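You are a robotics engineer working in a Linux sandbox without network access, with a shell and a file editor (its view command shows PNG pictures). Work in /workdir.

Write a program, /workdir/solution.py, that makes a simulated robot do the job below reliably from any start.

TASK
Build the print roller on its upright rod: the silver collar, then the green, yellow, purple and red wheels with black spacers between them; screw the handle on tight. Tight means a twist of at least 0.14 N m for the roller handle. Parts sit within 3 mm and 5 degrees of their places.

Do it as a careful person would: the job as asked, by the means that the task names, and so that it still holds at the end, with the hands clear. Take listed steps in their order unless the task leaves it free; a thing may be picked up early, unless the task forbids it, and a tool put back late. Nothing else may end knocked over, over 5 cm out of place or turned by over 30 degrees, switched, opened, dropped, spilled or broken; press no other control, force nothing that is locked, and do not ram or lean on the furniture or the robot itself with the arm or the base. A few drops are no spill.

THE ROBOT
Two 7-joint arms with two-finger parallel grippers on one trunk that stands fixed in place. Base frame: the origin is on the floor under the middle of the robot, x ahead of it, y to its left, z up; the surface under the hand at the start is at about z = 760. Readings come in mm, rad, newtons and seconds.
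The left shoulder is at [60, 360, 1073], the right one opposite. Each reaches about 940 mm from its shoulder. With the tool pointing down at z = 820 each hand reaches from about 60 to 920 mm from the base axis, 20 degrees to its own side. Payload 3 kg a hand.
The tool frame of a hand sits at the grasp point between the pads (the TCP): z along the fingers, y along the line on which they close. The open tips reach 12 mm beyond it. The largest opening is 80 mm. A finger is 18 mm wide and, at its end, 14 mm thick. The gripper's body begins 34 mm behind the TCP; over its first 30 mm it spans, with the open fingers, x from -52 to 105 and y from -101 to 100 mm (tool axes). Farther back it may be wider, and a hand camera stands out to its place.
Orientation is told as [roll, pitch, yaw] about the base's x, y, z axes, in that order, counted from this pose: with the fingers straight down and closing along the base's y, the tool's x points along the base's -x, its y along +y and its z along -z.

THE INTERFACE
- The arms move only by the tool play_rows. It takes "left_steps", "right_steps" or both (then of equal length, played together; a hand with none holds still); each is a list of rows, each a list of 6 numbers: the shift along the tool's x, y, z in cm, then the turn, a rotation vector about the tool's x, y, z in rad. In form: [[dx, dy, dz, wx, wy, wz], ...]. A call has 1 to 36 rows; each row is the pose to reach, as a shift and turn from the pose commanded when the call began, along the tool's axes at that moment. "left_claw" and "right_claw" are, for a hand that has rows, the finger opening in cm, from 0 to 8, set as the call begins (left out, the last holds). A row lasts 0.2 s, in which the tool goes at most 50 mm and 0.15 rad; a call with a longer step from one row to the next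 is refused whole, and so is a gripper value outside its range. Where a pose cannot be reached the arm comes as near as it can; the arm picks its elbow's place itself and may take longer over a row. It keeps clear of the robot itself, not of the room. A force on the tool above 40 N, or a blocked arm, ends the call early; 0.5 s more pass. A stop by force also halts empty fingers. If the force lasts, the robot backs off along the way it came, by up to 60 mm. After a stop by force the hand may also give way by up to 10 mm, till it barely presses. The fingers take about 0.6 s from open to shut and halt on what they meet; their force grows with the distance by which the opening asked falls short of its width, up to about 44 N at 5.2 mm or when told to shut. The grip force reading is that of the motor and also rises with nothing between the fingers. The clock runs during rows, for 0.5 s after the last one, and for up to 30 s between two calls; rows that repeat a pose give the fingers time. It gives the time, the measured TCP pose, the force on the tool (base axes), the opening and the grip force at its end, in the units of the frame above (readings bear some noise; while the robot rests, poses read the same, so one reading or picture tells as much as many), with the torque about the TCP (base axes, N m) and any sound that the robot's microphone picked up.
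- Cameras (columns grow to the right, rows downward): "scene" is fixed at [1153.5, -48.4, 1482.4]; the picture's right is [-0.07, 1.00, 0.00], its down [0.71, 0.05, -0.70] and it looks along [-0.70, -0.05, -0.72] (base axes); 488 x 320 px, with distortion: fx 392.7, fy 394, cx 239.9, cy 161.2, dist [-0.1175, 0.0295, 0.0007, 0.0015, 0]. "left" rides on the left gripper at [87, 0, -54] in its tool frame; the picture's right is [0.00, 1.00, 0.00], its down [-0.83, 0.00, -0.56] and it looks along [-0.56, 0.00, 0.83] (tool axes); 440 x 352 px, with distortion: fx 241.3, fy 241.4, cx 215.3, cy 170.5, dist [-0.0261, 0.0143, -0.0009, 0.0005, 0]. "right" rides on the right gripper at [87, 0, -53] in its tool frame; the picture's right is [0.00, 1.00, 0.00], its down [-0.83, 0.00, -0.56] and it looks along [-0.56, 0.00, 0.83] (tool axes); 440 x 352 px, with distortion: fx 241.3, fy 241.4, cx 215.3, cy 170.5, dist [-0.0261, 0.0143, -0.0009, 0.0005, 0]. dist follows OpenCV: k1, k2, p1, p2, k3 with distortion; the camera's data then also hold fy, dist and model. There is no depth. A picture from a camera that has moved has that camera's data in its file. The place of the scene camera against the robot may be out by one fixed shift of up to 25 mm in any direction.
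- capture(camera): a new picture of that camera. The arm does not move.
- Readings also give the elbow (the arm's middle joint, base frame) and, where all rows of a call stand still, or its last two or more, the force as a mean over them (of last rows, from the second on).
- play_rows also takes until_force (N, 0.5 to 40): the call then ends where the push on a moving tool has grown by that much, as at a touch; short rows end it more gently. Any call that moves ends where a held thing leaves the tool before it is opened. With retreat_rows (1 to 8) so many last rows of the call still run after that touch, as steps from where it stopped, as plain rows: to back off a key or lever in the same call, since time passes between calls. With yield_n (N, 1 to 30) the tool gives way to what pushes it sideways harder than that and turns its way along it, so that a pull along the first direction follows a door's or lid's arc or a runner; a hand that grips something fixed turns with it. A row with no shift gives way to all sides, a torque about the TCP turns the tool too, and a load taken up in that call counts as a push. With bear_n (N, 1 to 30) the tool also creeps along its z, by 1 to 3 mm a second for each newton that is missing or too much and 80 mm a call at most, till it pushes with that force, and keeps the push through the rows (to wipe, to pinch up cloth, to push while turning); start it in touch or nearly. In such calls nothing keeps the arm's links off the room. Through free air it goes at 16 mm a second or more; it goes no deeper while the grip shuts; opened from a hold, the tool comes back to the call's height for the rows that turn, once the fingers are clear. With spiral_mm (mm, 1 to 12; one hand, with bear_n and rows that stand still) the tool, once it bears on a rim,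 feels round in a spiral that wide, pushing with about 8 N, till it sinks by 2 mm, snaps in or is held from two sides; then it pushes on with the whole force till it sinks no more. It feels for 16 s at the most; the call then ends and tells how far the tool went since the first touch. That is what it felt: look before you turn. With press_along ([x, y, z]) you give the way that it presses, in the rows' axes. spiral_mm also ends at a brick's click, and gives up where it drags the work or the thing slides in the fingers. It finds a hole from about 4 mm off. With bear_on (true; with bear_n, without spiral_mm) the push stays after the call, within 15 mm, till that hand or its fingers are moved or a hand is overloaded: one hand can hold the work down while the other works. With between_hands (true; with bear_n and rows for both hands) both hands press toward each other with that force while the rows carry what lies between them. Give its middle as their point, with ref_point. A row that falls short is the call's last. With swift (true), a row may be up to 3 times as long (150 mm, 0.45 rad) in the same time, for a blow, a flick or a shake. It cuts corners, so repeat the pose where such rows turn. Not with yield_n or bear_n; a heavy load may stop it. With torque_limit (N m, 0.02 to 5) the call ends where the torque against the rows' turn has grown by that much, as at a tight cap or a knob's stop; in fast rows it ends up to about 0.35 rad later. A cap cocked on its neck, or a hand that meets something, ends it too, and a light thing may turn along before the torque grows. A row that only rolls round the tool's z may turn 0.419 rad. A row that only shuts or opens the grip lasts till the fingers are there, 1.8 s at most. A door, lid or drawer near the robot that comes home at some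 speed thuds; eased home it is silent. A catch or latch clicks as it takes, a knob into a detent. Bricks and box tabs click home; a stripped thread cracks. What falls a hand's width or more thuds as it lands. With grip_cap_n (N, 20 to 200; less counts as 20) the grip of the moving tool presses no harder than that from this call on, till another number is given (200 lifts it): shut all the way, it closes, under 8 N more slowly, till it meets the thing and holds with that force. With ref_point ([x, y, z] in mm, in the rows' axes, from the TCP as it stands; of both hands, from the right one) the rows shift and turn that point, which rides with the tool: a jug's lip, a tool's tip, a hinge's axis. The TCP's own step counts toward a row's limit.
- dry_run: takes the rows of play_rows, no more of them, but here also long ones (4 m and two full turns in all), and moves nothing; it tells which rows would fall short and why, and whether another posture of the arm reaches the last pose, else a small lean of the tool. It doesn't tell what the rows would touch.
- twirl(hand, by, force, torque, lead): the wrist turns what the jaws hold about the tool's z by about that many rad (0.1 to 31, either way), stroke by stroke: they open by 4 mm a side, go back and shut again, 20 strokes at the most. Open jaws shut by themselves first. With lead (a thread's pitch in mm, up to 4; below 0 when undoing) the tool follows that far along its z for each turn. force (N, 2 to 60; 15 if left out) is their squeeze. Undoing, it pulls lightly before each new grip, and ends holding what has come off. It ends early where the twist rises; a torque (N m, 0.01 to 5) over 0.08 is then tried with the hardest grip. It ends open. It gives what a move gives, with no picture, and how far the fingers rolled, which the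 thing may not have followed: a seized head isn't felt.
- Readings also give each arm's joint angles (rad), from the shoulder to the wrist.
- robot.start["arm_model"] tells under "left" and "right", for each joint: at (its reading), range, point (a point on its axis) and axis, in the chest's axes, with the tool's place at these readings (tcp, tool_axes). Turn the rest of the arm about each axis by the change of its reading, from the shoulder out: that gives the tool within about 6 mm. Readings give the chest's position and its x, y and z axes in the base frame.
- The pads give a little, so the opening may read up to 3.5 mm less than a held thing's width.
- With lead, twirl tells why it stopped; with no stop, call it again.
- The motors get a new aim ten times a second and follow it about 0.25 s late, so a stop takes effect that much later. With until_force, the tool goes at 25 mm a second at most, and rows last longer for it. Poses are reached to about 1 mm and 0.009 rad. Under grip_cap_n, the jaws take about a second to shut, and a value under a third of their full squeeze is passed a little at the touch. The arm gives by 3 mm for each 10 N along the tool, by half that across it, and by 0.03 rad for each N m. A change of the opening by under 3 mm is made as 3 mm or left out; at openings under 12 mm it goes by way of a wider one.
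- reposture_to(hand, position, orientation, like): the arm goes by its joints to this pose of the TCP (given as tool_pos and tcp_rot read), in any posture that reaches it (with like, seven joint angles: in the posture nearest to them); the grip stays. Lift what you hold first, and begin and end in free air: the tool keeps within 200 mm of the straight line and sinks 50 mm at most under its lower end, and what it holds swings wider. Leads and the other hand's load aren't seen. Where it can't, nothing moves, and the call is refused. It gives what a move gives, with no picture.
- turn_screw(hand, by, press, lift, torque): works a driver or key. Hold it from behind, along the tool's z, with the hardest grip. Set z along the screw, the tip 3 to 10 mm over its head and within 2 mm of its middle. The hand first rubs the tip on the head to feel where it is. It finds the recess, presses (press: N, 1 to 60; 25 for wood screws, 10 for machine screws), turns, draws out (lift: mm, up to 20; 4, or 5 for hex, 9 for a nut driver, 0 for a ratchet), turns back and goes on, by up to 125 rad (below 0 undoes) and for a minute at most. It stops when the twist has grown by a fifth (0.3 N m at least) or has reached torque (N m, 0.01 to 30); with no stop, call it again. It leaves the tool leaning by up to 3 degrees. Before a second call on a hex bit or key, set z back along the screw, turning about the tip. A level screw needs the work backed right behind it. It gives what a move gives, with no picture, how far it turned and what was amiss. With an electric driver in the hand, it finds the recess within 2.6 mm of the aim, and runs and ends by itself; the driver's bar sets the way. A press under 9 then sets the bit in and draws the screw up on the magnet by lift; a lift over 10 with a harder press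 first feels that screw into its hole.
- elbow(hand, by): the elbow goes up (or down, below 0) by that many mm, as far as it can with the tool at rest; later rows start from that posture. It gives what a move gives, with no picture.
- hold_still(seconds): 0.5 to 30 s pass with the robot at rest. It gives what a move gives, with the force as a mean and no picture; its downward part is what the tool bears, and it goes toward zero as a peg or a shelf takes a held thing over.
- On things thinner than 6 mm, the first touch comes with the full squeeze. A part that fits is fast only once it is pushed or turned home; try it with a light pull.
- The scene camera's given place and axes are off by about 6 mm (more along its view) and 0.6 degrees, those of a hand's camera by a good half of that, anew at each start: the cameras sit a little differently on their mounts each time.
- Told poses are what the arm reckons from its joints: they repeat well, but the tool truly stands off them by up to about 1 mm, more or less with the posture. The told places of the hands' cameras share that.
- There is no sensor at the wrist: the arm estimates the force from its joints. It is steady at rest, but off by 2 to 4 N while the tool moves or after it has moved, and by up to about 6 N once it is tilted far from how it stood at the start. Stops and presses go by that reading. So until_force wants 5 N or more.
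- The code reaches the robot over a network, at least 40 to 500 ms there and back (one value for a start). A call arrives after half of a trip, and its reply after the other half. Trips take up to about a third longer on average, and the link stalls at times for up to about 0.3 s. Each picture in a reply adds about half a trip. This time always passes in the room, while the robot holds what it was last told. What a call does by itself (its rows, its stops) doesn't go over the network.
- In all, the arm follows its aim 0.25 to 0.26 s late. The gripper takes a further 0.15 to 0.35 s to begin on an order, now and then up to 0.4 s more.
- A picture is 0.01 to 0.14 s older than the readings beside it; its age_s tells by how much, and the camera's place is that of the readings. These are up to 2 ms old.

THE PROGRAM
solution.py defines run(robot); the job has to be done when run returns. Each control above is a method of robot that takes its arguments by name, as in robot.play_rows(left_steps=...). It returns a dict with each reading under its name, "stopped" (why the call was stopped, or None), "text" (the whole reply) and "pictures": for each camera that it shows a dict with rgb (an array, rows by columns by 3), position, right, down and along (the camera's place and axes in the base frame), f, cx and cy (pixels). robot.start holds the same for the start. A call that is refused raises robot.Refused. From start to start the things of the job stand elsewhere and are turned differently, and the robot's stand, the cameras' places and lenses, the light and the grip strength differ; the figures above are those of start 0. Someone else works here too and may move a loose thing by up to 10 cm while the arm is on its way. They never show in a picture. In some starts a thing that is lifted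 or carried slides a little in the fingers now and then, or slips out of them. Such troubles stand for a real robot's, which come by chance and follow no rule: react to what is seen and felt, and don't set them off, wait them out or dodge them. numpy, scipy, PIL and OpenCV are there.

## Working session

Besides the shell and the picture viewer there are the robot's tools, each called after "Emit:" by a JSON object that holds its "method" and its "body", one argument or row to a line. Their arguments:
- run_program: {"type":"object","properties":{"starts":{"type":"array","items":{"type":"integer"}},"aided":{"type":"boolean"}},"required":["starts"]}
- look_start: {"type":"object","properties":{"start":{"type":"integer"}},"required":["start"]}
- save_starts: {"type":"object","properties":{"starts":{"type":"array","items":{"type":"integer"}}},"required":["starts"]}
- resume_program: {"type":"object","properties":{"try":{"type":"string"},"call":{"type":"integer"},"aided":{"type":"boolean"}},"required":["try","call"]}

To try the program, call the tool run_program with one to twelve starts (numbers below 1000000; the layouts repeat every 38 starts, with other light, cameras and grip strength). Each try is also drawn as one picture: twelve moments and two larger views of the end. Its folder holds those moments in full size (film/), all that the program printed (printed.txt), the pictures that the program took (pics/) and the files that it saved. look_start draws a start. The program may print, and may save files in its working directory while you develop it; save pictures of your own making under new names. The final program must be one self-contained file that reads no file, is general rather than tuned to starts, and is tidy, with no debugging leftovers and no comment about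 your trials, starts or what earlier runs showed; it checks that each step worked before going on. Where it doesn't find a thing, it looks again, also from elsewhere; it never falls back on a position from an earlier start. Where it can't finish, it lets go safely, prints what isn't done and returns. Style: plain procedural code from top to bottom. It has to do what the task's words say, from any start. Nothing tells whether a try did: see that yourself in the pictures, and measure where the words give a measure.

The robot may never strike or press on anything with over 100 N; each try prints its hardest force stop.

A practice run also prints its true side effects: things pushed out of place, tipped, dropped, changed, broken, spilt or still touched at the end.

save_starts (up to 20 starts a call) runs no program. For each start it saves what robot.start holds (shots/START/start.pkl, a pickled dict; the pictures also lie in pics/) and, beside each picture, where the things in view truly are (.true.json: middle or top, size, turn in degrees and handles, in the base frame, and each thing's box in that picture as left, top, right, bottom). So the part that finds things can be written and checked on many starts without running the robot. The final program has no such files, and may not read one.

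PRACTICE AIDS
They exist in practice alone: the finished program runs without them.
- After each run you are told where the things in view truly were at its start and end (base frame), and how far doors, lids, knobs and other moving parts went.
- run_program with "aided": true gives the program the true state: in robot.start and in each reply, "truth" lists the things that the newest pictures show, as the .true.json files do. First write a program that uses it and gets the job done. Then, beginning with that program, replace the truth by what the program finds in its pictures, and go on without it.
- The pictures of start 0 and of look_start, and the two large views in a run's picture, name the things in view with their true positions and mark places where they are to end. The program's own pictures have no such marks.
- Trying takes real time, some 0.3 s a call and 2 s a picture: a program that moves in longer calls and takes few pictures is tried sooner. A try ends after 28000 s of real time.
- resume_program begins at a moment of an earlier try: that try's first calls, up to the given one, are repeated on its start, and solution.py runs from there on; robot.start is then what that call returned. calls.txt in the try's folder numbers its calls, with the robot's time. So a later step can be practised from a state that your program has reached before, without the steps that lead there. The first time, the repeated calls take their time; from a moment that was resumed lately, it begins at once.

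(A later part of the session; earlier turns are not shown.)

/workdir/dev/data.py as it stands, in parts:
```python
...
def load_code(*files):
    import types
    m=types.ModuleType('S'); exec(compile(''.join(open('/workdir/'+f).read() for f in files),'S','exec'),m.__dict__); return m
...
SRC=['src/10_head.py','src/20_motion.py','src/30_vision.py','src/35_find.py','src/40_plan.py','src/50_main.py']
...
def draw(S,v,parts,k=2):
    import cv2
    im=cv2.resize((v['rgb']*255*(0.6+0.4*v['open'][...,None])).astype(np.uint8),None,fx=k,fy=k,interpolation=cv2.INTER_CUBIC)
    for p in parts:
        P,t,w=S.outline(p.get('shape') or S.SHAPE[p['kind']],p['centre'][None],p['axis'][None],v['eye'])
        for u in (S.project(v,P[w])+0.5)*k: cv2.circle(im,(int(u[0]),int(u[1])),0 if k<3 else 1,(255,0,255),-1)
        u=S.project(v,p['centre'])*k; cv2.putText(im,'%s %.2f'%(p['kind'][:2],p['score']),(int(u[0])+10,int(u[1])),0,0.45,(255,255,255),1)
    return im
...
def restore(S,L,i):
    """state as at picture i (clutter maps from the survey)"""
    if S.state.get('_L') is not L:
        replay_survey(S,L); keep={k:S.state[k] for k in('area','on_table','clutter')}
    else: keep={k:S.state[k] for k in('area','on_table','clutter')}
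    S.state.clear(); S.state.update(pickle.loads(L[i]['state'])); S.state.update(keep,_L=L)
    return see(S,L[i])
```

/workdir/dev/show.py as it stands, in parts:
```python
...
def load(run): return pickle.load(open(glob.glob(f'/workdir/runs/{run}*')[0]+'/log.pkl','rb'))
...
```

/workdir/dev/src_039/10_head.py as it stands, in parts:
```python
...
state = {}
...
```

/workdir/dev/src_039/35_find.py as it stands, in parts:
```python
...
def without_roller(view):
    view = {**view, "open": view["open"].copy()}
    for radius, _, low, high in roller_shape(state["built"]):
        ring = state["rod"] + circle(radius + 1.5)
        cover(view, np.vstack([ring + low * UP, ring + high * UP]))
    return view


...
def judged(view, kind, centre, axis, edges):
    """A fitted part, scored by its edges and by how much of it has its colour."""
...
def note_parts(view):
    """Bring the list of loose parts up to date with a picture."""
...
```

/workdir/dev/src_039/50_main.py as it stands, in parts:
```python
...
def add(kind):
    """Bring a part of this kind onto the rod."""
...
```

```bash
cd /workdir; cat src/50_main.py; cat dev/shim.py
```

```text
# ---------------------------------------------------------------- looking round

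def viewpoint(hand, place, height):
    """The pose from which a hand's camera looks straight down on a place."""
    yaw = outward_yaw(hand, place)
    return np.r_[place[:2] + 48 * heading(yaw)[:2], height, yaw, LEAN]


def look_from(hand, place, height=TRAVEL):
    make_ready(hand)
    travel(hand, within_reach(hand, viewpoint(hand, place, height)), max(height, TRAVEL), claw=80)
    return look(hand)


def nearer_hand(place):
    return "left" if place[1] > 0 else "right"


def survey_spots(stage):
    """Hands and places for looking over the table; each stage uses others."""
    spots = [[(-20, 90), (-20, 300)], [(-110, 180), (-60, 430), (110, 380), (90, 120)], [(30, 220), (-120, 40)]][stage]
    return [(hand, state["board"][0] + [x, SIDE[hand] * y]) for hand in SIDE for x, y in spots]


def survey():
    """Find the board, the rod, the loose parts and the other things on the table."""
    views = []
    for x, y in ((600, 200), (700, 120), (500, 300)):
        views += [look_from(hand, np.array([x, SIDE[hand] * y]), TRAVEL + 110) for hand in SIDE]
        state["board"] = find_board(views)
        state["rod"] = find_rod(views) if state["board"] else None
        if state["rod"] is not None:
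            break
    else:
        raise Stuck("the work board with the rod was not found")
    for hand in (nearer_hand(state["rod"]), OTHER[nearer_hand(state["rod"])]):
        if measure_rod(look_from(hand, state["rod"], ROD_TOP + 26), 4.0):
            break
    else:
        raise Stuck("the tip of the rod was not found")
    middle, turn = state["board"]
    across = heading(turn)[:2]
    state["board"] = state["rod"][:2] - np.sign((state["rod"][:2] - middle) @ across) * ROD_OFFSET * across, turn
    close_views = [look_from(*spot) for spot in survey_spots(0)]
    note_table(views + close_views)
    for view in close_views:
        note_parts(view)


def look_for(kind):
    """The loose parts of a kind; the table is searched till one is clearly seen."""
    for spot in [*survey_spots(0), *survey_spots(1), *survey_spots(2), None]:
        parts = [part for part in state["parts"] if part["kind"] == kind and (clearly_seen(part) or not spot)]
        if parts:
            return parts
        if spot:
            note_parts(look_from(*spot))
    raise Stuck(f"the {name_of(kind)} was not found")


def name_of(kind):
    return kind if kind in ("collar", "spacer", "handle") else kind + " wheel"


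# ---------------------------------------------------------------- handling the parts

def holds(hand, kind, axis=UP):
    return -5 < state[hand]["gap"] - width_of(kind, axis) < 3


def measure_held(hand, held, view):
    """Find how a part sits in the fingers now, as its offset and axis in the tool's frame.

    It may be unmoved, have slid, or have tilted too; the more it is to have moved, the better that has to fit.
    """
    tcp, axes, kind = pose_of(hand)[:3], state[hand]["axes"], held["kind"]
    colour, doubts = (kind, [0.0, 0.03, 0.05]) if kind == "handle" else (None, [0.0, 0.02, 0.12])
    fits = [fit([view], HELD_SHAPE[kind], tcp + axes @ held["offset"], axes @ held["axis"], shift, rise, (tilt, tilt),
                colour, rounds=3) for shift, rise, tilt in ((1.5, 0.8, 0.03), (4.0, 3.0, 0.03), (4.0, 3.0, 0.2))]
    centre, axis, score = fits[np.argmax([found[2] - doubt for found, doubt in zip(fits, doubts)])]
    if score > 0.25:
        held.update(offset=(centre - tcp) @ axes, axis=axis @ axes)
    return score > 0.25


def choose_plan(kind, near):
    """How to take a loose part of a kind: the one nearest to a place, if that is given."""
    parts = look_for(kind)
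    if near is not None:
        parts = [min(parts, key=lambda part: np.linalg.norm(part["centre"] - near))]
    plan = plan_take(parts)
    if plan is None:
        raise Stuck(f"there is no room to grip the {name_of(kind)}")
    return plan


def drag(hand, pose, part, moved):
    """Press the shut fingers on a part's top and draw it along to its new place, unless they slip off it."""
    set_jaws(hand, 0)
    if not (settle(hand, shifted(pose, 15 * UP), 1.2) and slide(hand, -24 * UP, step=5, until_force=6)):
        return
    shift = moved["centre"] - part["centre"]
    count, step = int(np.linalg.norm(shift) / 15) + 1, 1.5 if leans(part) else 3.0
    for _ in range(count):
        down = -state[hand]["axes"][2]
        stopped = slide(hand, shift * [1, 1, 0] / count, step=step, bear_n=8, press_along=down.tolist())
        if stopped or pose_of(hand)[2] < pose[2] + shift[2] - 5:
            return
    part.update(moved)


def lower_to(hand, pose, opening):
    """Go gently down to a pose with the fingers so far open. Tells whether the hand got there."""
    if abs(state[hand]["gap"] - opening) > 3:
        set_jaws(hand, opening)
    if settle(hand, shifted(pose, 25 * UP), 1.0):
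        slide(hand, pose[:3] - pose_of(hand)[:3], step=12, until_force=7)
    return np.linalg.norm(pose[:3] - pose_of(hand)[:3]) <= 3


def nudge(hand, plan):
    """Lower a finger behind a leaning disc and push it off the board's edge."""
    if lower_to(hand, plan["pose"], plan["opening"]) and not slide(hand, plan["push"], step=3, until_force=8):
        plan["part"].update(plan["moved"])


def pinch(hand, pose, part, opening):
    """Grip a part and lift it. Gives how it sits in the fingers, or None."""
    kind = part["kind"]
    if not lower_to(hand, pose, opening):
        return None
    set_jaws(hand, 0)
    offset, axis = np.array([part["centre"] - pose_of(hand)[:3], part["axis"]]) @ state[hand]["axes"]
    if holds(hand, kind, axis):
        slide(hand, 40 * UP)
    if not holds(hand, kind, axis):
        set_jaws(hand, opening)
        return None
    if kind != "handle" and axis[2] > 0:
        axis = -axis
    held = {"kind": kind, "offset": offset * [1, 0, 1], "axis": unit(axis * [1, abs(axis[1]) > 0.7, 1])}
    state["parts"] = [other for other in state["parts"] if other is not part]
    state[hand]["held"] = held
    measure_held(hand, held, look(hand))
    return held


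def hover_over(kind, near):
    """Hover over a loose part and look, till the plan for taking it holds good from there. Gives that plan."""
    plan = choose_plan(kind, near)
    for count in range(10):
        hand, centre, above = plan["hand"], plan["part"]["centre"], shifted(plan["pose"], HOVER * UP)
        for _ in range(2):
            make_ready(hand)
            stopped = travel(hand, above, claw=plan["opening"])
            if stopped or not wound_up(hand):
                break
        if stopped:
            state["failed"].append((hand, plan["pose"]))
            park(hand)
            plan = choose_plan(kind, near)
            continue
        note_parts(look(hand))
        before, plan = plan, choose_plan(kind, near if count < 2 else centre)
        if count >= 2 and np.linalg.norm(plan["part"]["centre"] - centre) < 5:
            plan = {**before, "part": plan["part"], "pose": shifted(before["pose"], plan["part"]["centre"] - centre)}
        change = shifted(plan["pose"], HOVER * UP) - pose_of(hand)
        if plan["hand"] == hand and np.linalg.norm(change[:3]) < 15 and np.abs(change[3:]).max() < 0.3:
            return plan
    raise Stuck(f"no hand could get over the {name_of(kind)}")


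def take(kind, near=None):
    """Lift a loose part of this kind. Gives the hand and how the part sits in it."""
    for _ in range(8):
        plan = hover_over(kind, near)
        hand, pose, part = plan["hand"], plan["pose"], plan["part"]
        if "push" in plan:
            nudge(hand, plan)
        elif "moved" in plan:
            drag(hand, pose, part, plan["moved"])
        elif pinch(hand, pose, part, plan["opening"]):
            return hand, state[hand]["held"]
        state["failed"].append((hand, pose))
        slide(hand, (pose[2] + HOVER - pose_of(hand)[2]) * UP)
        near = None if near is None else part["centre"]
    raise Stuck(f"the {name_of(kind)} could not be picked up")


def turn_sideways(hand, pose, height):
    """Go to a pose with nearly level fingers; the wrist gets there by way of an upright hand."""
    over = np.r_[pose[:2] + 60 * heading(pose[3])[:2], height]
    return (travel(hand, within_reach(hand, np.r_[over, pose[3] - SIDE[hand], 0.0]), height)
            or move(hand, within_reach(hand, np.r_[over, pose[3], LEAN]), np.r_[pose[:2], height, pose[3:]], pose))


def withdraw(hand, rise=45):
    """Open the fingers and take them clear of what they held."""
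    set_jaws(hand, state[hand]["gap"] + 22)
    state[hand]["held"] = None
    here = pose_of(hand)
    if here[4] < 1:
        slide(hand, rise * UP)
    else:
        back = np.r_[here[:2] + 70 * heading(here[3])[:2], here[2] + 8, here[3:]]
        high = np.r_[back[:2], TRAVEL + 70]
        move(hand, back, np.r_[high, here[3:]], within_reach(hand, np.r_[high, here[3], LEAN]),
             within_reach(hand, np.r_[high, here[3] - SIDE[hand], 0.0]))


def go_over(hand, pose, height):
    above = shifted(pose, 20 * UP)
    return turn_sideways(hand, above, TRAVEL + 60) if pose[4] > 1 else travel(hand, above, height)


def set_down(hand, held):
    """Put a part on a free spot of the board: upright if the hand can, else lying and pointing a handier way."""
    kind, pitch = held["kind"], upright_pitch(held["axis"])
    if kind != "handle":
        pitch = np.clip(pitch, PITCHES[-1], 1.5 * LEAN)
    else:
        pitch = min(pitch, STANDING_PITCH + 0.05) if 0 < pitch < STANDING_PITCH + 0.15 else pose_of(hand)[4]
    pose = plan_rest(hand, held, pitch)
    if go_over(hand, pose, TRAVEL + 45) == FELL_SHORT:
        park(hand)
        go_over(hand, pose, pose_of(hand)[2])
    if holds(hand, kind, held["axis"]):
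        slide(hand, (pose[2] - 6 - pose_of(hand)[2]) * UP, step=6, until_force=6)
        axes = state[hand]["axes"]
        centre, axis = pose_of(hand)[:3] + axes @ held["offset"], axes @ held["axis"]
        part = {"kind": kind, "axis": UP if axis[2] > 0.8 else axis, "score": 0.6}
        state["parts"].append({**part, "centre": np.r_[centre[:2], BOARD + extent(part)]})
    withdraw(hand)


def stack_top():
    return FLANGE_TOP + sum(SIZE[kind][1] for kind in state["built"])


def put_on_rod(hand, held):
    """Lower a held part over the rod's tip and let it go. Tells whether it went on."""
    kind = held["kind"]
    half = SIZE[kind][1] / 2
    height = ROD_TOP + 16 + half
    for aim in [(0, 0), (0, 0), (2, 0), (-2, 0), (0, 2), (0, -2), (2, 2), (-2, -2), (2, -2), (-2, 2)]:
        over = viewpoint(hand, state["rod"], height + 20 * (kind == "handle"))
        travel(hand, over, height + 25)
        if not holds(hand, kind):
            state[hand]["held"] = None
            return False
        if np.linalg.norm((over - pose_of(hand))[:3]) > 30:
            break
        view = look(hand)
        if not (measure_rod(view, 2.0) and measure_held(hand, held, view)):
            height += 5
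            continue
        yaw, pitch = pose_of(hand)[3], upright_pitch(held["axis"])
        if not ready_for_rod(held["axis"]):
            break
        pitch = pitch if abs(pitch - LEAN) > (0.03 if kind == "handle" else 0.08) else LEAN
        bore = tool_axes(yaw, pitch) @ (held["offset"] - (half if kind == "handle" else 0) * held["axis"])
        bore[2] -= 0 if kind == "handle" else half
        touching = np.r_[state["rod"] + np.r_[aim, 0] - bore, yaw, pitch]
        if move(hand, shifted(touching, 12 * UP)) or not settle(hand, shifted(touching, 6 * UP)):
            continue
        lowest = max(ROD_TOP - depth_on_rod(held, pitch), stack_top() + 16, touching[2] - (ROD_TOP - stack_top()) + 1)
        slide(hand, (lowest - pose_of(hand)[2]) * UP, step=5, until_force=6)
        if not holds(hand, kind) or pose_of(hand)[2] < touching[2] - 3.5:
            withdraw(hand, max(45, TRAVEL - pose_of(hand)[2]))
            return True
    set_down(hand, held)
    park(hand)
    return False


def tops_the_stack(hand, kind):
    """Look down on the roller. Gives the middle of this part if it is the top one, else None."""
    seat = np.r_[state["rod"][:2], stack_top() + SIZE[kind][1] / 2 + 6 * (kind == "handle")]
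    view = look_from(hand, state["rod"], max(ROD_TOP + 26, seat[2] + 60))
    centre, _, score = fit([view], SHAPE[kind], seat, UP, 2.0, 6.0, rounds=3)
    if kind == "handle":
        return centre if score > 0.3 and np.linalg.norm(centre - seat) < 12 else None
    ring = project(view, seat + SIZE[kind][1] / 2 * UP + circle(11))
    shares = {other: sample(view["masks"][other], ring).mean() for other in [kind] + state["built"][-1:]}
    return centre if shares[kind] > 0.4 and shares[kind] >= max(shares.values()) and centre[2] < seat[2] + 25 else None


def clear_the_way():
    """Move the discs that the growing stack would shut in to a freer spot."""
    shut_in = []
    for part in state["parts"]:
        if part["kind"] != "handle" and clearly_seen(part):
            below = ORDER[:len(ORDER) - 1 - ORDER[::-1].index(part["kind"])]
            later = clear_of(plan_grip(part, room_around(part["centre"], part, below)))
            if later < 3.5 and clear_of(plan_take([part])) > later + 1.4:
                shut_in.append(part)
    for part in shut_in:
        set_down(*take(part["kind"], part["centre"]))


def add(kind):
    """Bring a part of this kind onto the rod."""
    state["failed"] = []
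    for _ in range(8):
        hand, held = take(kind)
        if not ready_for_rod(held["axis"]):
            set_down(hand, held)
        elif put_on_rod(hand, held) and tops_the_stack(hand, kind) is not None:
            return
    raise Stuck(f"the {name_of(kind)} would not go on the rod")


# ---------------------------------------------------------------- screwing the handle on

def hold_roller(hand):
    """Grip the roller's lower handle between the holder and the flange, so that the rod cannot turn."""
    for _ in range(3):
        yaw = sideways_yaw(hand, state["rod"])
        grip = np.r_[state["rod"][:2] + 2 * heading(yaw)[:2], (HOLDER_TOP + FLANGE_TOP) / 2 - 1.5, yaw, np.radians(82)]
        set_jaws(hand, 50)
        if not turn_sideways(hand, shifted(grip, 70 * heading(yaw)), TRAVEL + 70):
            settle(hand, shifted(grip, 35 * heading(yaw)))
            slide(hand, grip[:3] - pose_of(hand)[:3], step=10, until_force=8)
            if np.linalg.norm(grip[:3] - pose_of(hand)[:3]) > 2:
                slide(hand, grip[:3] - pose_of(hand)[:3], step=10, until_force=8)
            if np.linalg.norm(grip[:3] - pose_of(hand)[:3]) < 4:
                set_jaws(hand, 0)
                if holds(hand, "handle"):
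                    return
        withdraw(hand)
    raise Stuck("the roller could not be held")


def handle_middle(hand):
    """Where the handle stands on the rod, seen from two places above it."""
    for height in (ROD_TOP + 95, ROD_TOP + 110):
        over, views = viewpoint(hand, state["rod"], height), []
        for aside in (-25, 25):
            travel(hand, shifted(over, aside * heading(over[3] + np.pi / 2)), TRAVEL + 70, claw=80)
            views.append(look(hand))
        centre, _, score = fit(views, SHAPE["handle"], state["rod"] + 26 * UP, UP, 3.0, 4.0, rounds=4)
        if score > 0.3:
            return centre
    raise Stuck("the handle is not on the rod")


def twist_between(hand):
    """The twist about the rod that the two hands feel against each other."""
    return (state["reply"][hand + "_wrist_torque"][2] - state["reply"][OTHER[hand] + "_wrist_torque"][2]) / 2


def stroke_handle(hand, start, longest, turned):
    """Turn the handle by one stroke, in a grip that slips before the thread takes harm. Gives angle and twist."""
    if not settle(hand, start, 1.1):
        raise Stuck("the hand cannot reach the handle")
    set_jaws(hand, 0, grip_cap_n=26)
    if not holds(hand, "handle"):
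        raise Stuck("the handle is not between the fingers")
    free = turned < FREE_TURN - 0.3
    angle = min(longest, FREE_TURN - turned) if free else 1.25
    goal = start - [0, 0, THREAD_LEAD * angle / (2 * np.pi) + 0.3, angle, 0]
    move(hand, goal, turn=0.12 if free else 0.06, torque_limit=0.45 if free else 0.3)
    twists = []
    for _ in range(0 if free else 2):
        move(hand, pose_of(hand) - [0, 0, 0, 0.15, 0])
        twists.append(twist_between(hand))
    angle = start[3] - pose_of(hand)[3]
    set_jaws(hand, 44)
    return angle, max(twists) - twist_between(hand) if twists else 0.0


def turn_till_tight(hand, middle, turned):
    """Turn the handle till it feels tight, and by one stroke more. Gives the angle in all and the greatest twist."""
    place, facing = middle + 18 * UP, bearing(hand, middle)
    for pitch, first, last in ((0.0, 1.5, -3.1), (-LEAN / 2, 1.2, -1.2), (-LEAN, 1.0, -1.0)):
        start, end = (np.r_[place, facing + yaw, pitch] for yaw in sorted(SIDE[hand] * np.array([first, last]))[::-1])
        if min(spare_reach(hand, shifted(pose, up * UP)) for pose in (start, end) for up in (0, 40)) > 12:
            break
    aside = np.r_[place[:2] - 160 * heading(facing)[:2], TRAVEL + 75]
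    over = shifted(start, 40 * UP)
    way_in = np.r_[aside, pose_of(hand)[3:]], np.r_[aside, facing, pitch], np.r_[over[:3], facing, pitch], over
    if move(hand, *way_in, claw=44):
        raise Stuck("the hand cannot reach the handle")
    most, twists = max(turned, FREE_TURN) + 2 * np.pi, [0.0]
    for _ in range(40):
        angle, twist = stroke_handle(hand, start, start[3] - end[3], turned)
        turned += angle
        twists.append(twist)
        if twists[-2] > TIGHT or turned > most:
            break
    move(hand, np.r_[pose_of(hand)[:3], facing, pitch], np.r_[over[:3], facing, pitch], np.r_[aside, facing, pitch])
    return turned, max(twists)


def screw_handle():
    """Hold the roller with one hand and screw the handle down with the other."""
    turner = nearer_hand(state["rod"])
    make_ready(OTHER[turner])
    hold_roller(OTHER[turner])
    loose, turned = handle_middle(turner), 0.0
    for _ in range(3):
        turned, twist = turn_till_tight(turner, loose, turned)
        height = handle_middle(turner)[2]
        if twist > TIGHT and height < max(loose[2] - 2, stack_top() - SIZE["handle"][1] / 2 + 3.5):
            park(turner)
            withdraw(OTHER[turner])
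            return twist
    raise Stuck("the handle did not go tight on the wheels")


def let_go():
    """Leave whatever a hand holds at rest, and take both hands away."""
    for hand in sorted(SIDE, key=lambda hand: -pose_of(hand)[2]):
        if state[hand].get("held"):
            set_down(hand, state[hand]["held"])
        elif pose_of(hand)[2] < TRAVEL + 40:
            withdraw(hand)
        park(hand)


def run(robot):
    state.clear()
    state.update(robot=robot, arms=robot.start["arm_model"], chest=robot.start["chest position"], built=[], parts=[],
                 failed=[])
    take_readings(robot.start)
    try:
        survey()
        clear_the_way()
        for kind in ORDER:
            add(kind)
            state["built"].append(kind)
        twist = screw_handle()
        print(f"Done: the roller is built and its handle is tightened to about {twist:.2f} N m.")
    except Exception as trouble:
        left = [f"put on the {name_of(kind)}" for kind in ORDER[len(state["built"]):]] + ["screw the handle tight"]
        print(f"Stopped: {trouble}. Not done: {', '.join(left)}.")
    try:
        let_go()
    except (Stuck, robot.Refused) as trouble:
        print(f"The hands could not be taken clear: {trouble}.")


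# ---- development only
import pickle as _pk, time as _tm, sys as _sys, traceback as _tb
_F=None
def _p(*a):
    global _F
    _F=_F or open('dbg.txt','w'); print(*a,file=_F,flush=True)
def _where():
    f=_sys._getframe(2); n=[]
    while f:
        c=f.f_code.co_name
        if c[0] not in '_<' and c not in('play','move','look','run','f','w','travel') and f.f_globals is globals(): n.append(c)
        f=f.f_back
    return '<'.join(n[:3])
_r=lambda v,k=1:np.round(np.asarray(v,float),k).tolist()
class _Log:
    def __init__(s,robot):
        s.r=robot; s.Refused=robot.Refused; s.start=robot.start; s.log=[]; s.truth=robot.start.get('truth') or []; s.last=robot.start; s.n=0
    def _read(s,r): return {k:v for k,v in r.items() if k not in('pictures','truth','arm_model','text')}
    def __getattr__(s,name):
        def f(**kw):
            s.n+=1; tag=_where()
            r=getattr(s.r,name)(**kw)
            if name=='capture':
                s.truth=r.get('truth') or []
                c=kw['camera']; s.log.append(dict(tag=tag,n=s.n,cam=c,pic=dict(r['pictures'][c]),truth=r.get('truth'),read=s._read(s.last),
                    state=_pk.dumps({k:v for k,v in state.items() if k not in('robot','area','on_table','reply','clutter')})))
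                _p(' #%d pic%d'%(s.n,len(s.log)-1),c,tag)
            elif name!='dry_run':
                s.last=r
                h=kw.get('hand') or ('left' if 'left_steps' in kw else 'right')
                extra=[l[:150] for l in r['text'].split('\n') if l.split(':')[0] not in r or l.startswith(('fingers','strokes','sound','heard'))]
                extra=[l for l in extra if not l.startswith('stopped')]
                _p('  #%d t%.0f'%(s.n,r['clock']),h[0],tag,r[h+'_tool_pos'],_r(r[h+'_tcp_rot'],2),'F',r[h+'_ft_force'],'Tz',r[h+'_wrist_torque'][2],r[OTHER[h]+'_wrist_torque'][2],'gap',r[h+'_finger_gap'],('STOP '+r['stopped'][:130]) if r['stopped'] else '',extra or '')
            return r
        return f
def _true(kind,p):
    T=[t for t in state['robot'].truth if t['name']=={'collar':'collar','spacer':'spacer ring','handle':'roller handle','rod':'roller rod'}.get(kind,'print wheel')]
    if not T: return 'no truth'
    t=min(T,key=lambda t:np.linalg.norm(np.array(t['centre'])-p)); return 'err %s tilt %s'%(_r(p-t['centre']),t['tilt'])
def _wrap(name,after):
    g=globals()[name]
    def w(*a,**k):
        r=g(*a,**k); after(r,*a,**k); return r
    globals()[name]=w
_wrap('move',lambda r,h,*g,**k:r=='fell short' and _p('SHORT',h,_r(g[-1],2),_r(pose_of(h),2)))
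_wrap('calibrate',lambda r,h,p:_p('CAL',h,_r(r,2),_r(state[h].get('mount',0))))
_wrap('measure_rod',lambda r,*a:_p('ROD',r,_r(state['rod']),_true('rod',state['rod']-[0,0,102])))
_wrap('note_parts',lambda r,v:_p('PARTS',' '.join('%s%.2f(%.0f,%.0f)'%(p['kind'][0],p['score'],*p['centre'][:2]) for p in state['parts'])))
_wrap('choose_plan',lambda g,*a:_p('GRIP' if 'moved' not in g else ('NUDGE to %s' if 'push' in g else 'DRAG to %s')%_r(g['moved']['centre']),g['part']['kind'],g['hand'],_r(g['pose'],2),'clear %.1f score %.2f'%(g['clear'],g['part']['score']),_r(g['part']['axis'],2),_true(g['part']['kind'],g['part']['centre'])))
_wrap('measure_held',lambda r,h,held,v:_p('HELD',held['kind'],r,_r(held['offset']),'pitch %.0f'%np.degrees(upright_pitch(held['axis'])),'tilt %.0f'%np.degrees(np.arccos((state[h]['axes']@held['axis'])[2])),_true(held['kind'],pose_of(h)[:3]+state[h]['axes']@held['offset'])))
_wrap('tops_the_stack',lambda r,h,k:_p('TOP',k,r is not None and (_r(r),_true(k,r))))
_wrap('plan_rest',lambda r,*a:_p('REST',_r(r,2)))
_wrap('handle_middle',lambda r,h:_p('HANDLE',_r(r),_true('handle',r),[(t['name'],t['yaw'],t['foot_top_z']) for t in state['robot'].truth if t['name'] in('roller handle','roller rod')]))
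_wrap('stroke_handle',lambda r,*a:_p('STROKE',_r(r,2),_r(a[-1],2)))
_wrap('twist_between',lambda r,*a:_p('TWIST',_r(r,2)))
_wrap('turn_till_tight',lambda r,*a:_p('TURNED',r))
def _trace(name):
    g=globals()[name]
    def w(*a,**k):
        try: return g(*a,**k)
        except Exception:
            _p('EXC',_tb.format_exc()[-900:]); raise
    globals()[name]=w
for _n in ('survey','clear_the_way','add','screw_handle','let_go'): _trace(_n)
_run=run
def run(robot):
    robot=_Log(robot); t0=_tm.time()
    try: _run(robot)
    finally:
        _pk.dump(robot.log,open('log.pkl','wb')); print('real %.0f s, cpu %.0f s, %d pictures'%(_tm.time()-t0,_tm.process_time(),len(robot.log)))
```

```bash
cd /workdir; cat runs/039_start85/dbg.txt | cut -c1-220 | tail -25; cat > /tmp/t6.py <<'E'
import sys,time; sys.path.insert(0,'/workdir/dev')
from data import *
import cv2
S=load_code(*SRC)
L=pickle.load(open('/workdir/runs/039_start85/log.pkl','rb'))
v=restore(S,L,7)
before=[dict(p) for p in S.state['parts']]
S.note_parts(v)
w=S.without_roller(v)
a=draw(S,w,before); b=draw(S,w,S.state['parts'])
cv2.imwrite('/tmp/a.png',np.hstack([a,b])[...,::-1])
for p in before:
    n=S.judged(w,p['kind'],p['centre'],p['axis'],1.0); print(p['kind'],p['centre'].round(1),round(p['score'],2),'seen',round(float(n['seen']),2),'range',round(n['range']))
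for p in S.state['parts']: print(p['kind'],p['centre'].round(1),p['axis'].round(2),round(p['score'],2),p.get('seen'),p.get('range'))
E
python3 /tmp/t6.py
```

```text
  #23 t87 l hover_over<take<clear_the_way [704.3, 38.8, 836.0] [0.0, 0.52, 0.62] F [-0.1, 0.7, -1.0] Tz 0.16 0.07 gap 40.0  
 #24 pic7 left hover_over<take<clear_the_way
PARTS g0.87(644,-149) c0.84(573,-146) r0.78(628,131) s0.74(698,47) s0.74(645,-226) s0.71(534,150) p0.69(644,-60) y0.65(638,250) h0.56(516,-200)
EXC Traceback (most recent call last):
  File "solution.py", line 1550, in w
    try: return g(*a,**k)
                ~^^^^^^^^
  File "solution.py", line 1346, in clear_the_way
    set_down(*take(part["kind"], part["centre"]))
              ~~~~^^^^^^^^^^^^^^^^^^^^^^^^^^^^^^
  File "solution.py", line 1224, in take
    plan = hover_over(kind, near)
  File "solution.py", line 1212, in hover_over
    before, plan = plan, choose_plan(kind, near if count < 2 else centre)
                         ~~~~~~~~~~~^^^^^^^^^^^^^^^^^^^^^^^^^^^^^^^^^^^^^
  File "solution.py", line 1533, in w
    r=g(*a,**k); after(r,*a,**k); return r
  File "solution.py", line 1141, in choose_plan
    raise Stuck(f"there is no room to grip the {name_of(kind)}")
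<run_path>.Stuck: there is no room to grip the spacer

  #25 t114 l set_jaws<withdraw<let_go [704.2, 39.0, 835.5] [0.0, 0.52, 0.62] F [-0.1, 0.9, -1.3] Tz 0.29 0.06 gap 62.1  
  #26 t115 l slide<withdraw<let_go [704.8, 39.1, 881.0] [0.0, 0.52, 0.62] F [1.4, 1.0, -0.2] Tz 0.16 -0.01 gap 62.1  
  #27 t120 l park<let_go [598.9, 232.4, 1080.8] [0.0, -0.0, -0.93] F [-1.0, 0.2, -1.4] Tz 0.01 0.06 gap 62.1  
  #28 t125 l park<let_go [479.6, 448.8, 1082.2] [-0.0, 0.52, -2.69] F [-0.8, 0.0, 2.2] Tz -0.01 -0.08 gap 62.1  
green [ 644.3 -149.   779. ] 0.87 seen 0.07 range 218
collar [ 572.8 -145.8  774. ] 0.84 seen 0.0 range 237
red [614.4 140.4 779. ] 0.82 seen 0.66 range 203
spacer [696.7  50.  771.2] 0.77 seen 1.0 range 164
purple [644.6 -58.9 779. ] 0.74 seen 1.0 range 165
spacer [ 645.4 -226.2  774. ] 0.74 seen 0.0 range 282
spacer [533.6 150.1 774. ] 0.71 seen 0.0 range 245
yellow [637.7 250.4 779. ] 0.65 seen 0.0 range 283
handle [ 515.8 -200.3  783.2] 0.56 seen 0.0 range 295
green [ 644.3 -149.   779. ] [0. 0. 1.] 0.87 1.0 348.1384850630837
collar [ 572.8 -145.8  774. ] [0. 0. 1.] 0.84 1.0 342.97355214871095
red [627.9 130.5 793.7] [0.93 0.36 0.  ] 0.78 0.6134673 182.9315370571598
spacer [698.1  46.8 770.9] [0.48 0.06 0.88] 0.74 1.0 163.93983109089848
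spacer [ 645.4 -226.2  774. ] [0. 0. 1.] 0.74 1.0 338.7837630177571
spacer [533.6 150.1 774. ] [0. 0. 1.] 0.71 1.0 381.3628200896794
purple [644.2 -59.9 779.1] [0. 0. 1.] 0.69 1.0 164.95879219576443
yellow [637.7 250.4 779. ] [0. 0. 1.] 0.65 0.88058037 443.7290796528672
handle [ 515.8 -200.3  783.2] [0.25 0.97 0.02] 0.56 1.0 323.42226654810196
```

View /tmp/a.png

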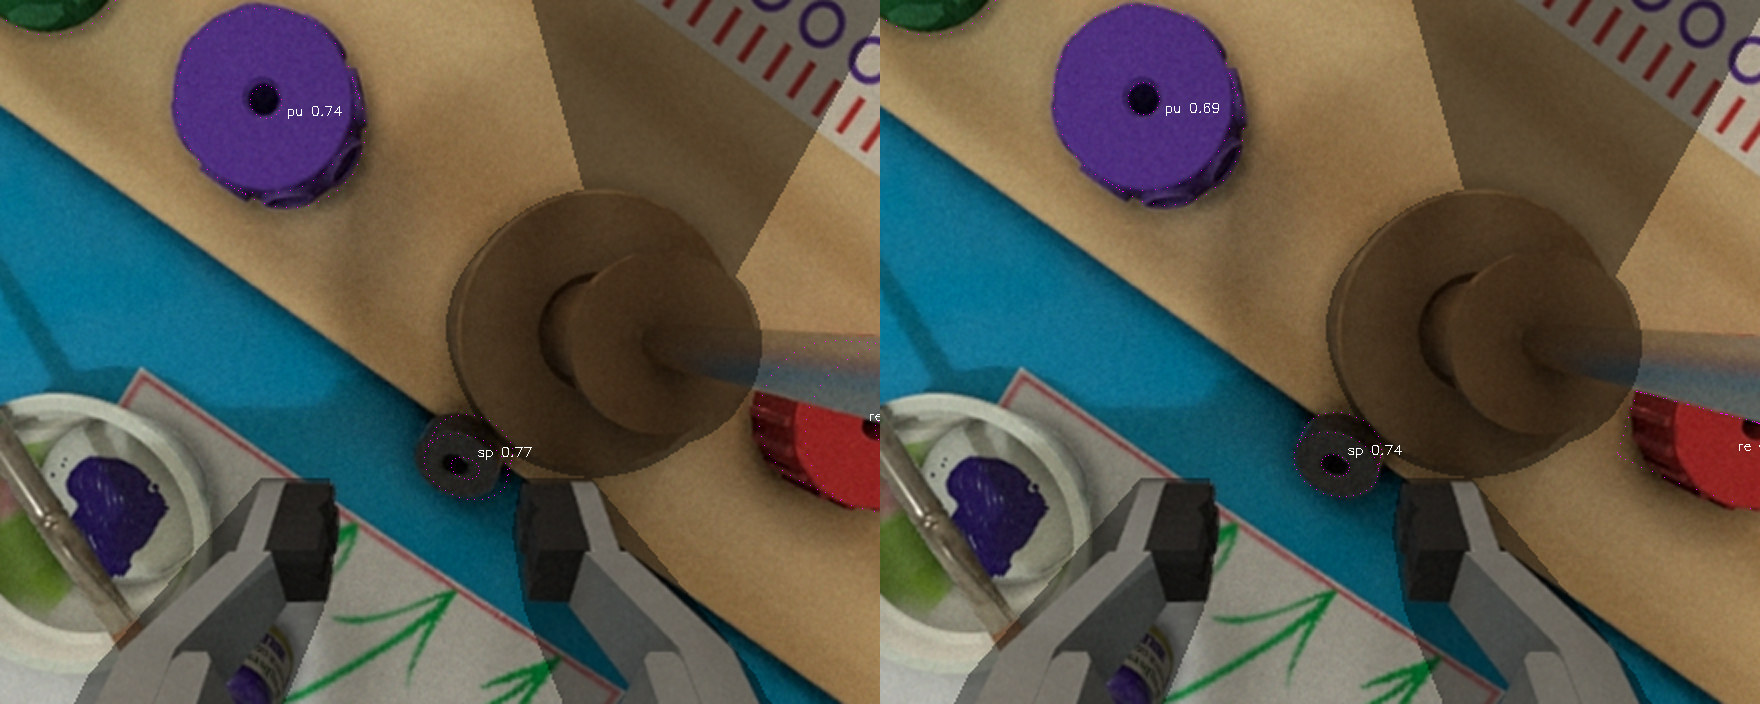

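```bash
cd /workdir; nproc; free -g | head -2; ls runs | sed 's/_start.*//' | uniq -c | tr '\n' ' '; echo; for r in 026 027 028 029 030 031 032 033 034 035 037 038 039; do echo -n "$r: "; ls runs/${r}_start*/log.pkl 2>/dev/null | sed 's/.*_start//; s/\/.*//' | sort -n | tr '\n' ' '; echo; done; cat > /tmp/t7.py <<'E'
import sys,time,os; sys.path.insert(0,'/workdir/dev')
os.environ['OMP_NUM_THREADS']='1'
from data import *
# on-rim entries in the logged states, against the truth of the picture that made them
for d_ in sorted(glob.glob('/workdir/runs/0[23]*_start*/log.pkl')):
    if int(d_.split('/')[-2][:3])<23: continue
    try: L=pickle.load(open(d_,'rb'))
    except Exception as e: continue
    seen=set()
    for i in range(1,len(L)):
        if 'state' not in L[i]: break
        st=pickle.loads(L[i]['state'])
        for p in st.get('parts',[]):
            if p['kind']!='handle' and abs(p['axis'][2])<0.3 and 'seen' in p:
                key=tuple(p['centre'].round(2))
                if key in seen: continue
                seen.add(key)
                T=[t for j in range(max(0,i-4),i) for t in (L[j]['truth'] or []) if t['name']=={'collar':'collar','spacer':'spacer ring'}.get(p['kind'],'print wheel')][::-1]
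                t=min(T,key=lambda t:round(np.linalg.norm(np.array(t['centre'])-p['centre'])/3)) if T else None
                print(d_.split('/')[-2],i-1,p['kind'],'score %.2f seen %.2f range %.0f'%(p['score'],p['seen'],p['range']),t and ('err %.0f tilt %s'%(np.linalg.norm(np.array(t['centre'])-p['centre']),t['tilt'])))
E
timeout 550 python3 /tmp/t7.py
```

```text
2
               total        used        free      shared  buff/cache   available
Mem:               3           0           3           0           0           3
      1 002       1 004       1 005       1 006       1 007       1 008       1 009       1 010       1 011       1 012       1 013       1 014       1 015       4 016      12 017       6 018       4 019      10 020      12 021       1 022      12 023       1 024       8 025      12 026       1 027       1 028      12 029      12 030       1 031       1 032       1 033      12 034      12 035      12 036       6 037       8 038       7 039 
026: 1 20 23 25 38 40 41 45 48 50 55 56 
027: 
028: 
029: 39 42 44 47 49 51 52 54 57 59 60 62 
030: 42 47 76 78 80 82 85 88 93 95 99 101 
031: 
032: 
033: 
034: 
035: 42 80 90 95 99 118 123 128 133 136 161 166 
037: 30 35 37 47 52 90 
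038: 
039: 52 57 85 90 98 128 166 
023_start9 8 spacer score 0.72 seen 1.00 range 185 err 1 tilt 90
026_start48 6 spacer score 0.58 seen 1.00 range 407 err 85 tilt 0
029_start52 35 spacer score 0.69 seen 1.00 range 367 err 1 tilt 90
029_start52 37 spacer score 0.70 seen 1.00 range 367 err 1 tilt 90
029_start52 38 spacer score 0.56 seen 1.00 range 172 err 2 tilt 90
030_start85 42 spacer score 0.60 seen 1.00 range 405 err 2 tilt 90
035_start128 8 spacer score 0.74 seen 1.00 range 168 err 2 tilt 90
035_start128 24 spacer score 0.59 seen 0.74 range 217 err 5 tilt 90
035_start166 12 spacer score 0.73 seen 1.00 range 144 err 1 tilt 90
035_start166 13 spacer score 0.72 seen 1.00 range 162 err 1 tilt 90
037_start52 8 spacer score 0.69 seen 1.00 range 164 err 1 tilt 90
037_start52 9 spacer score 0.74 seen 1.00 range 175 err 2 tilt 90
```

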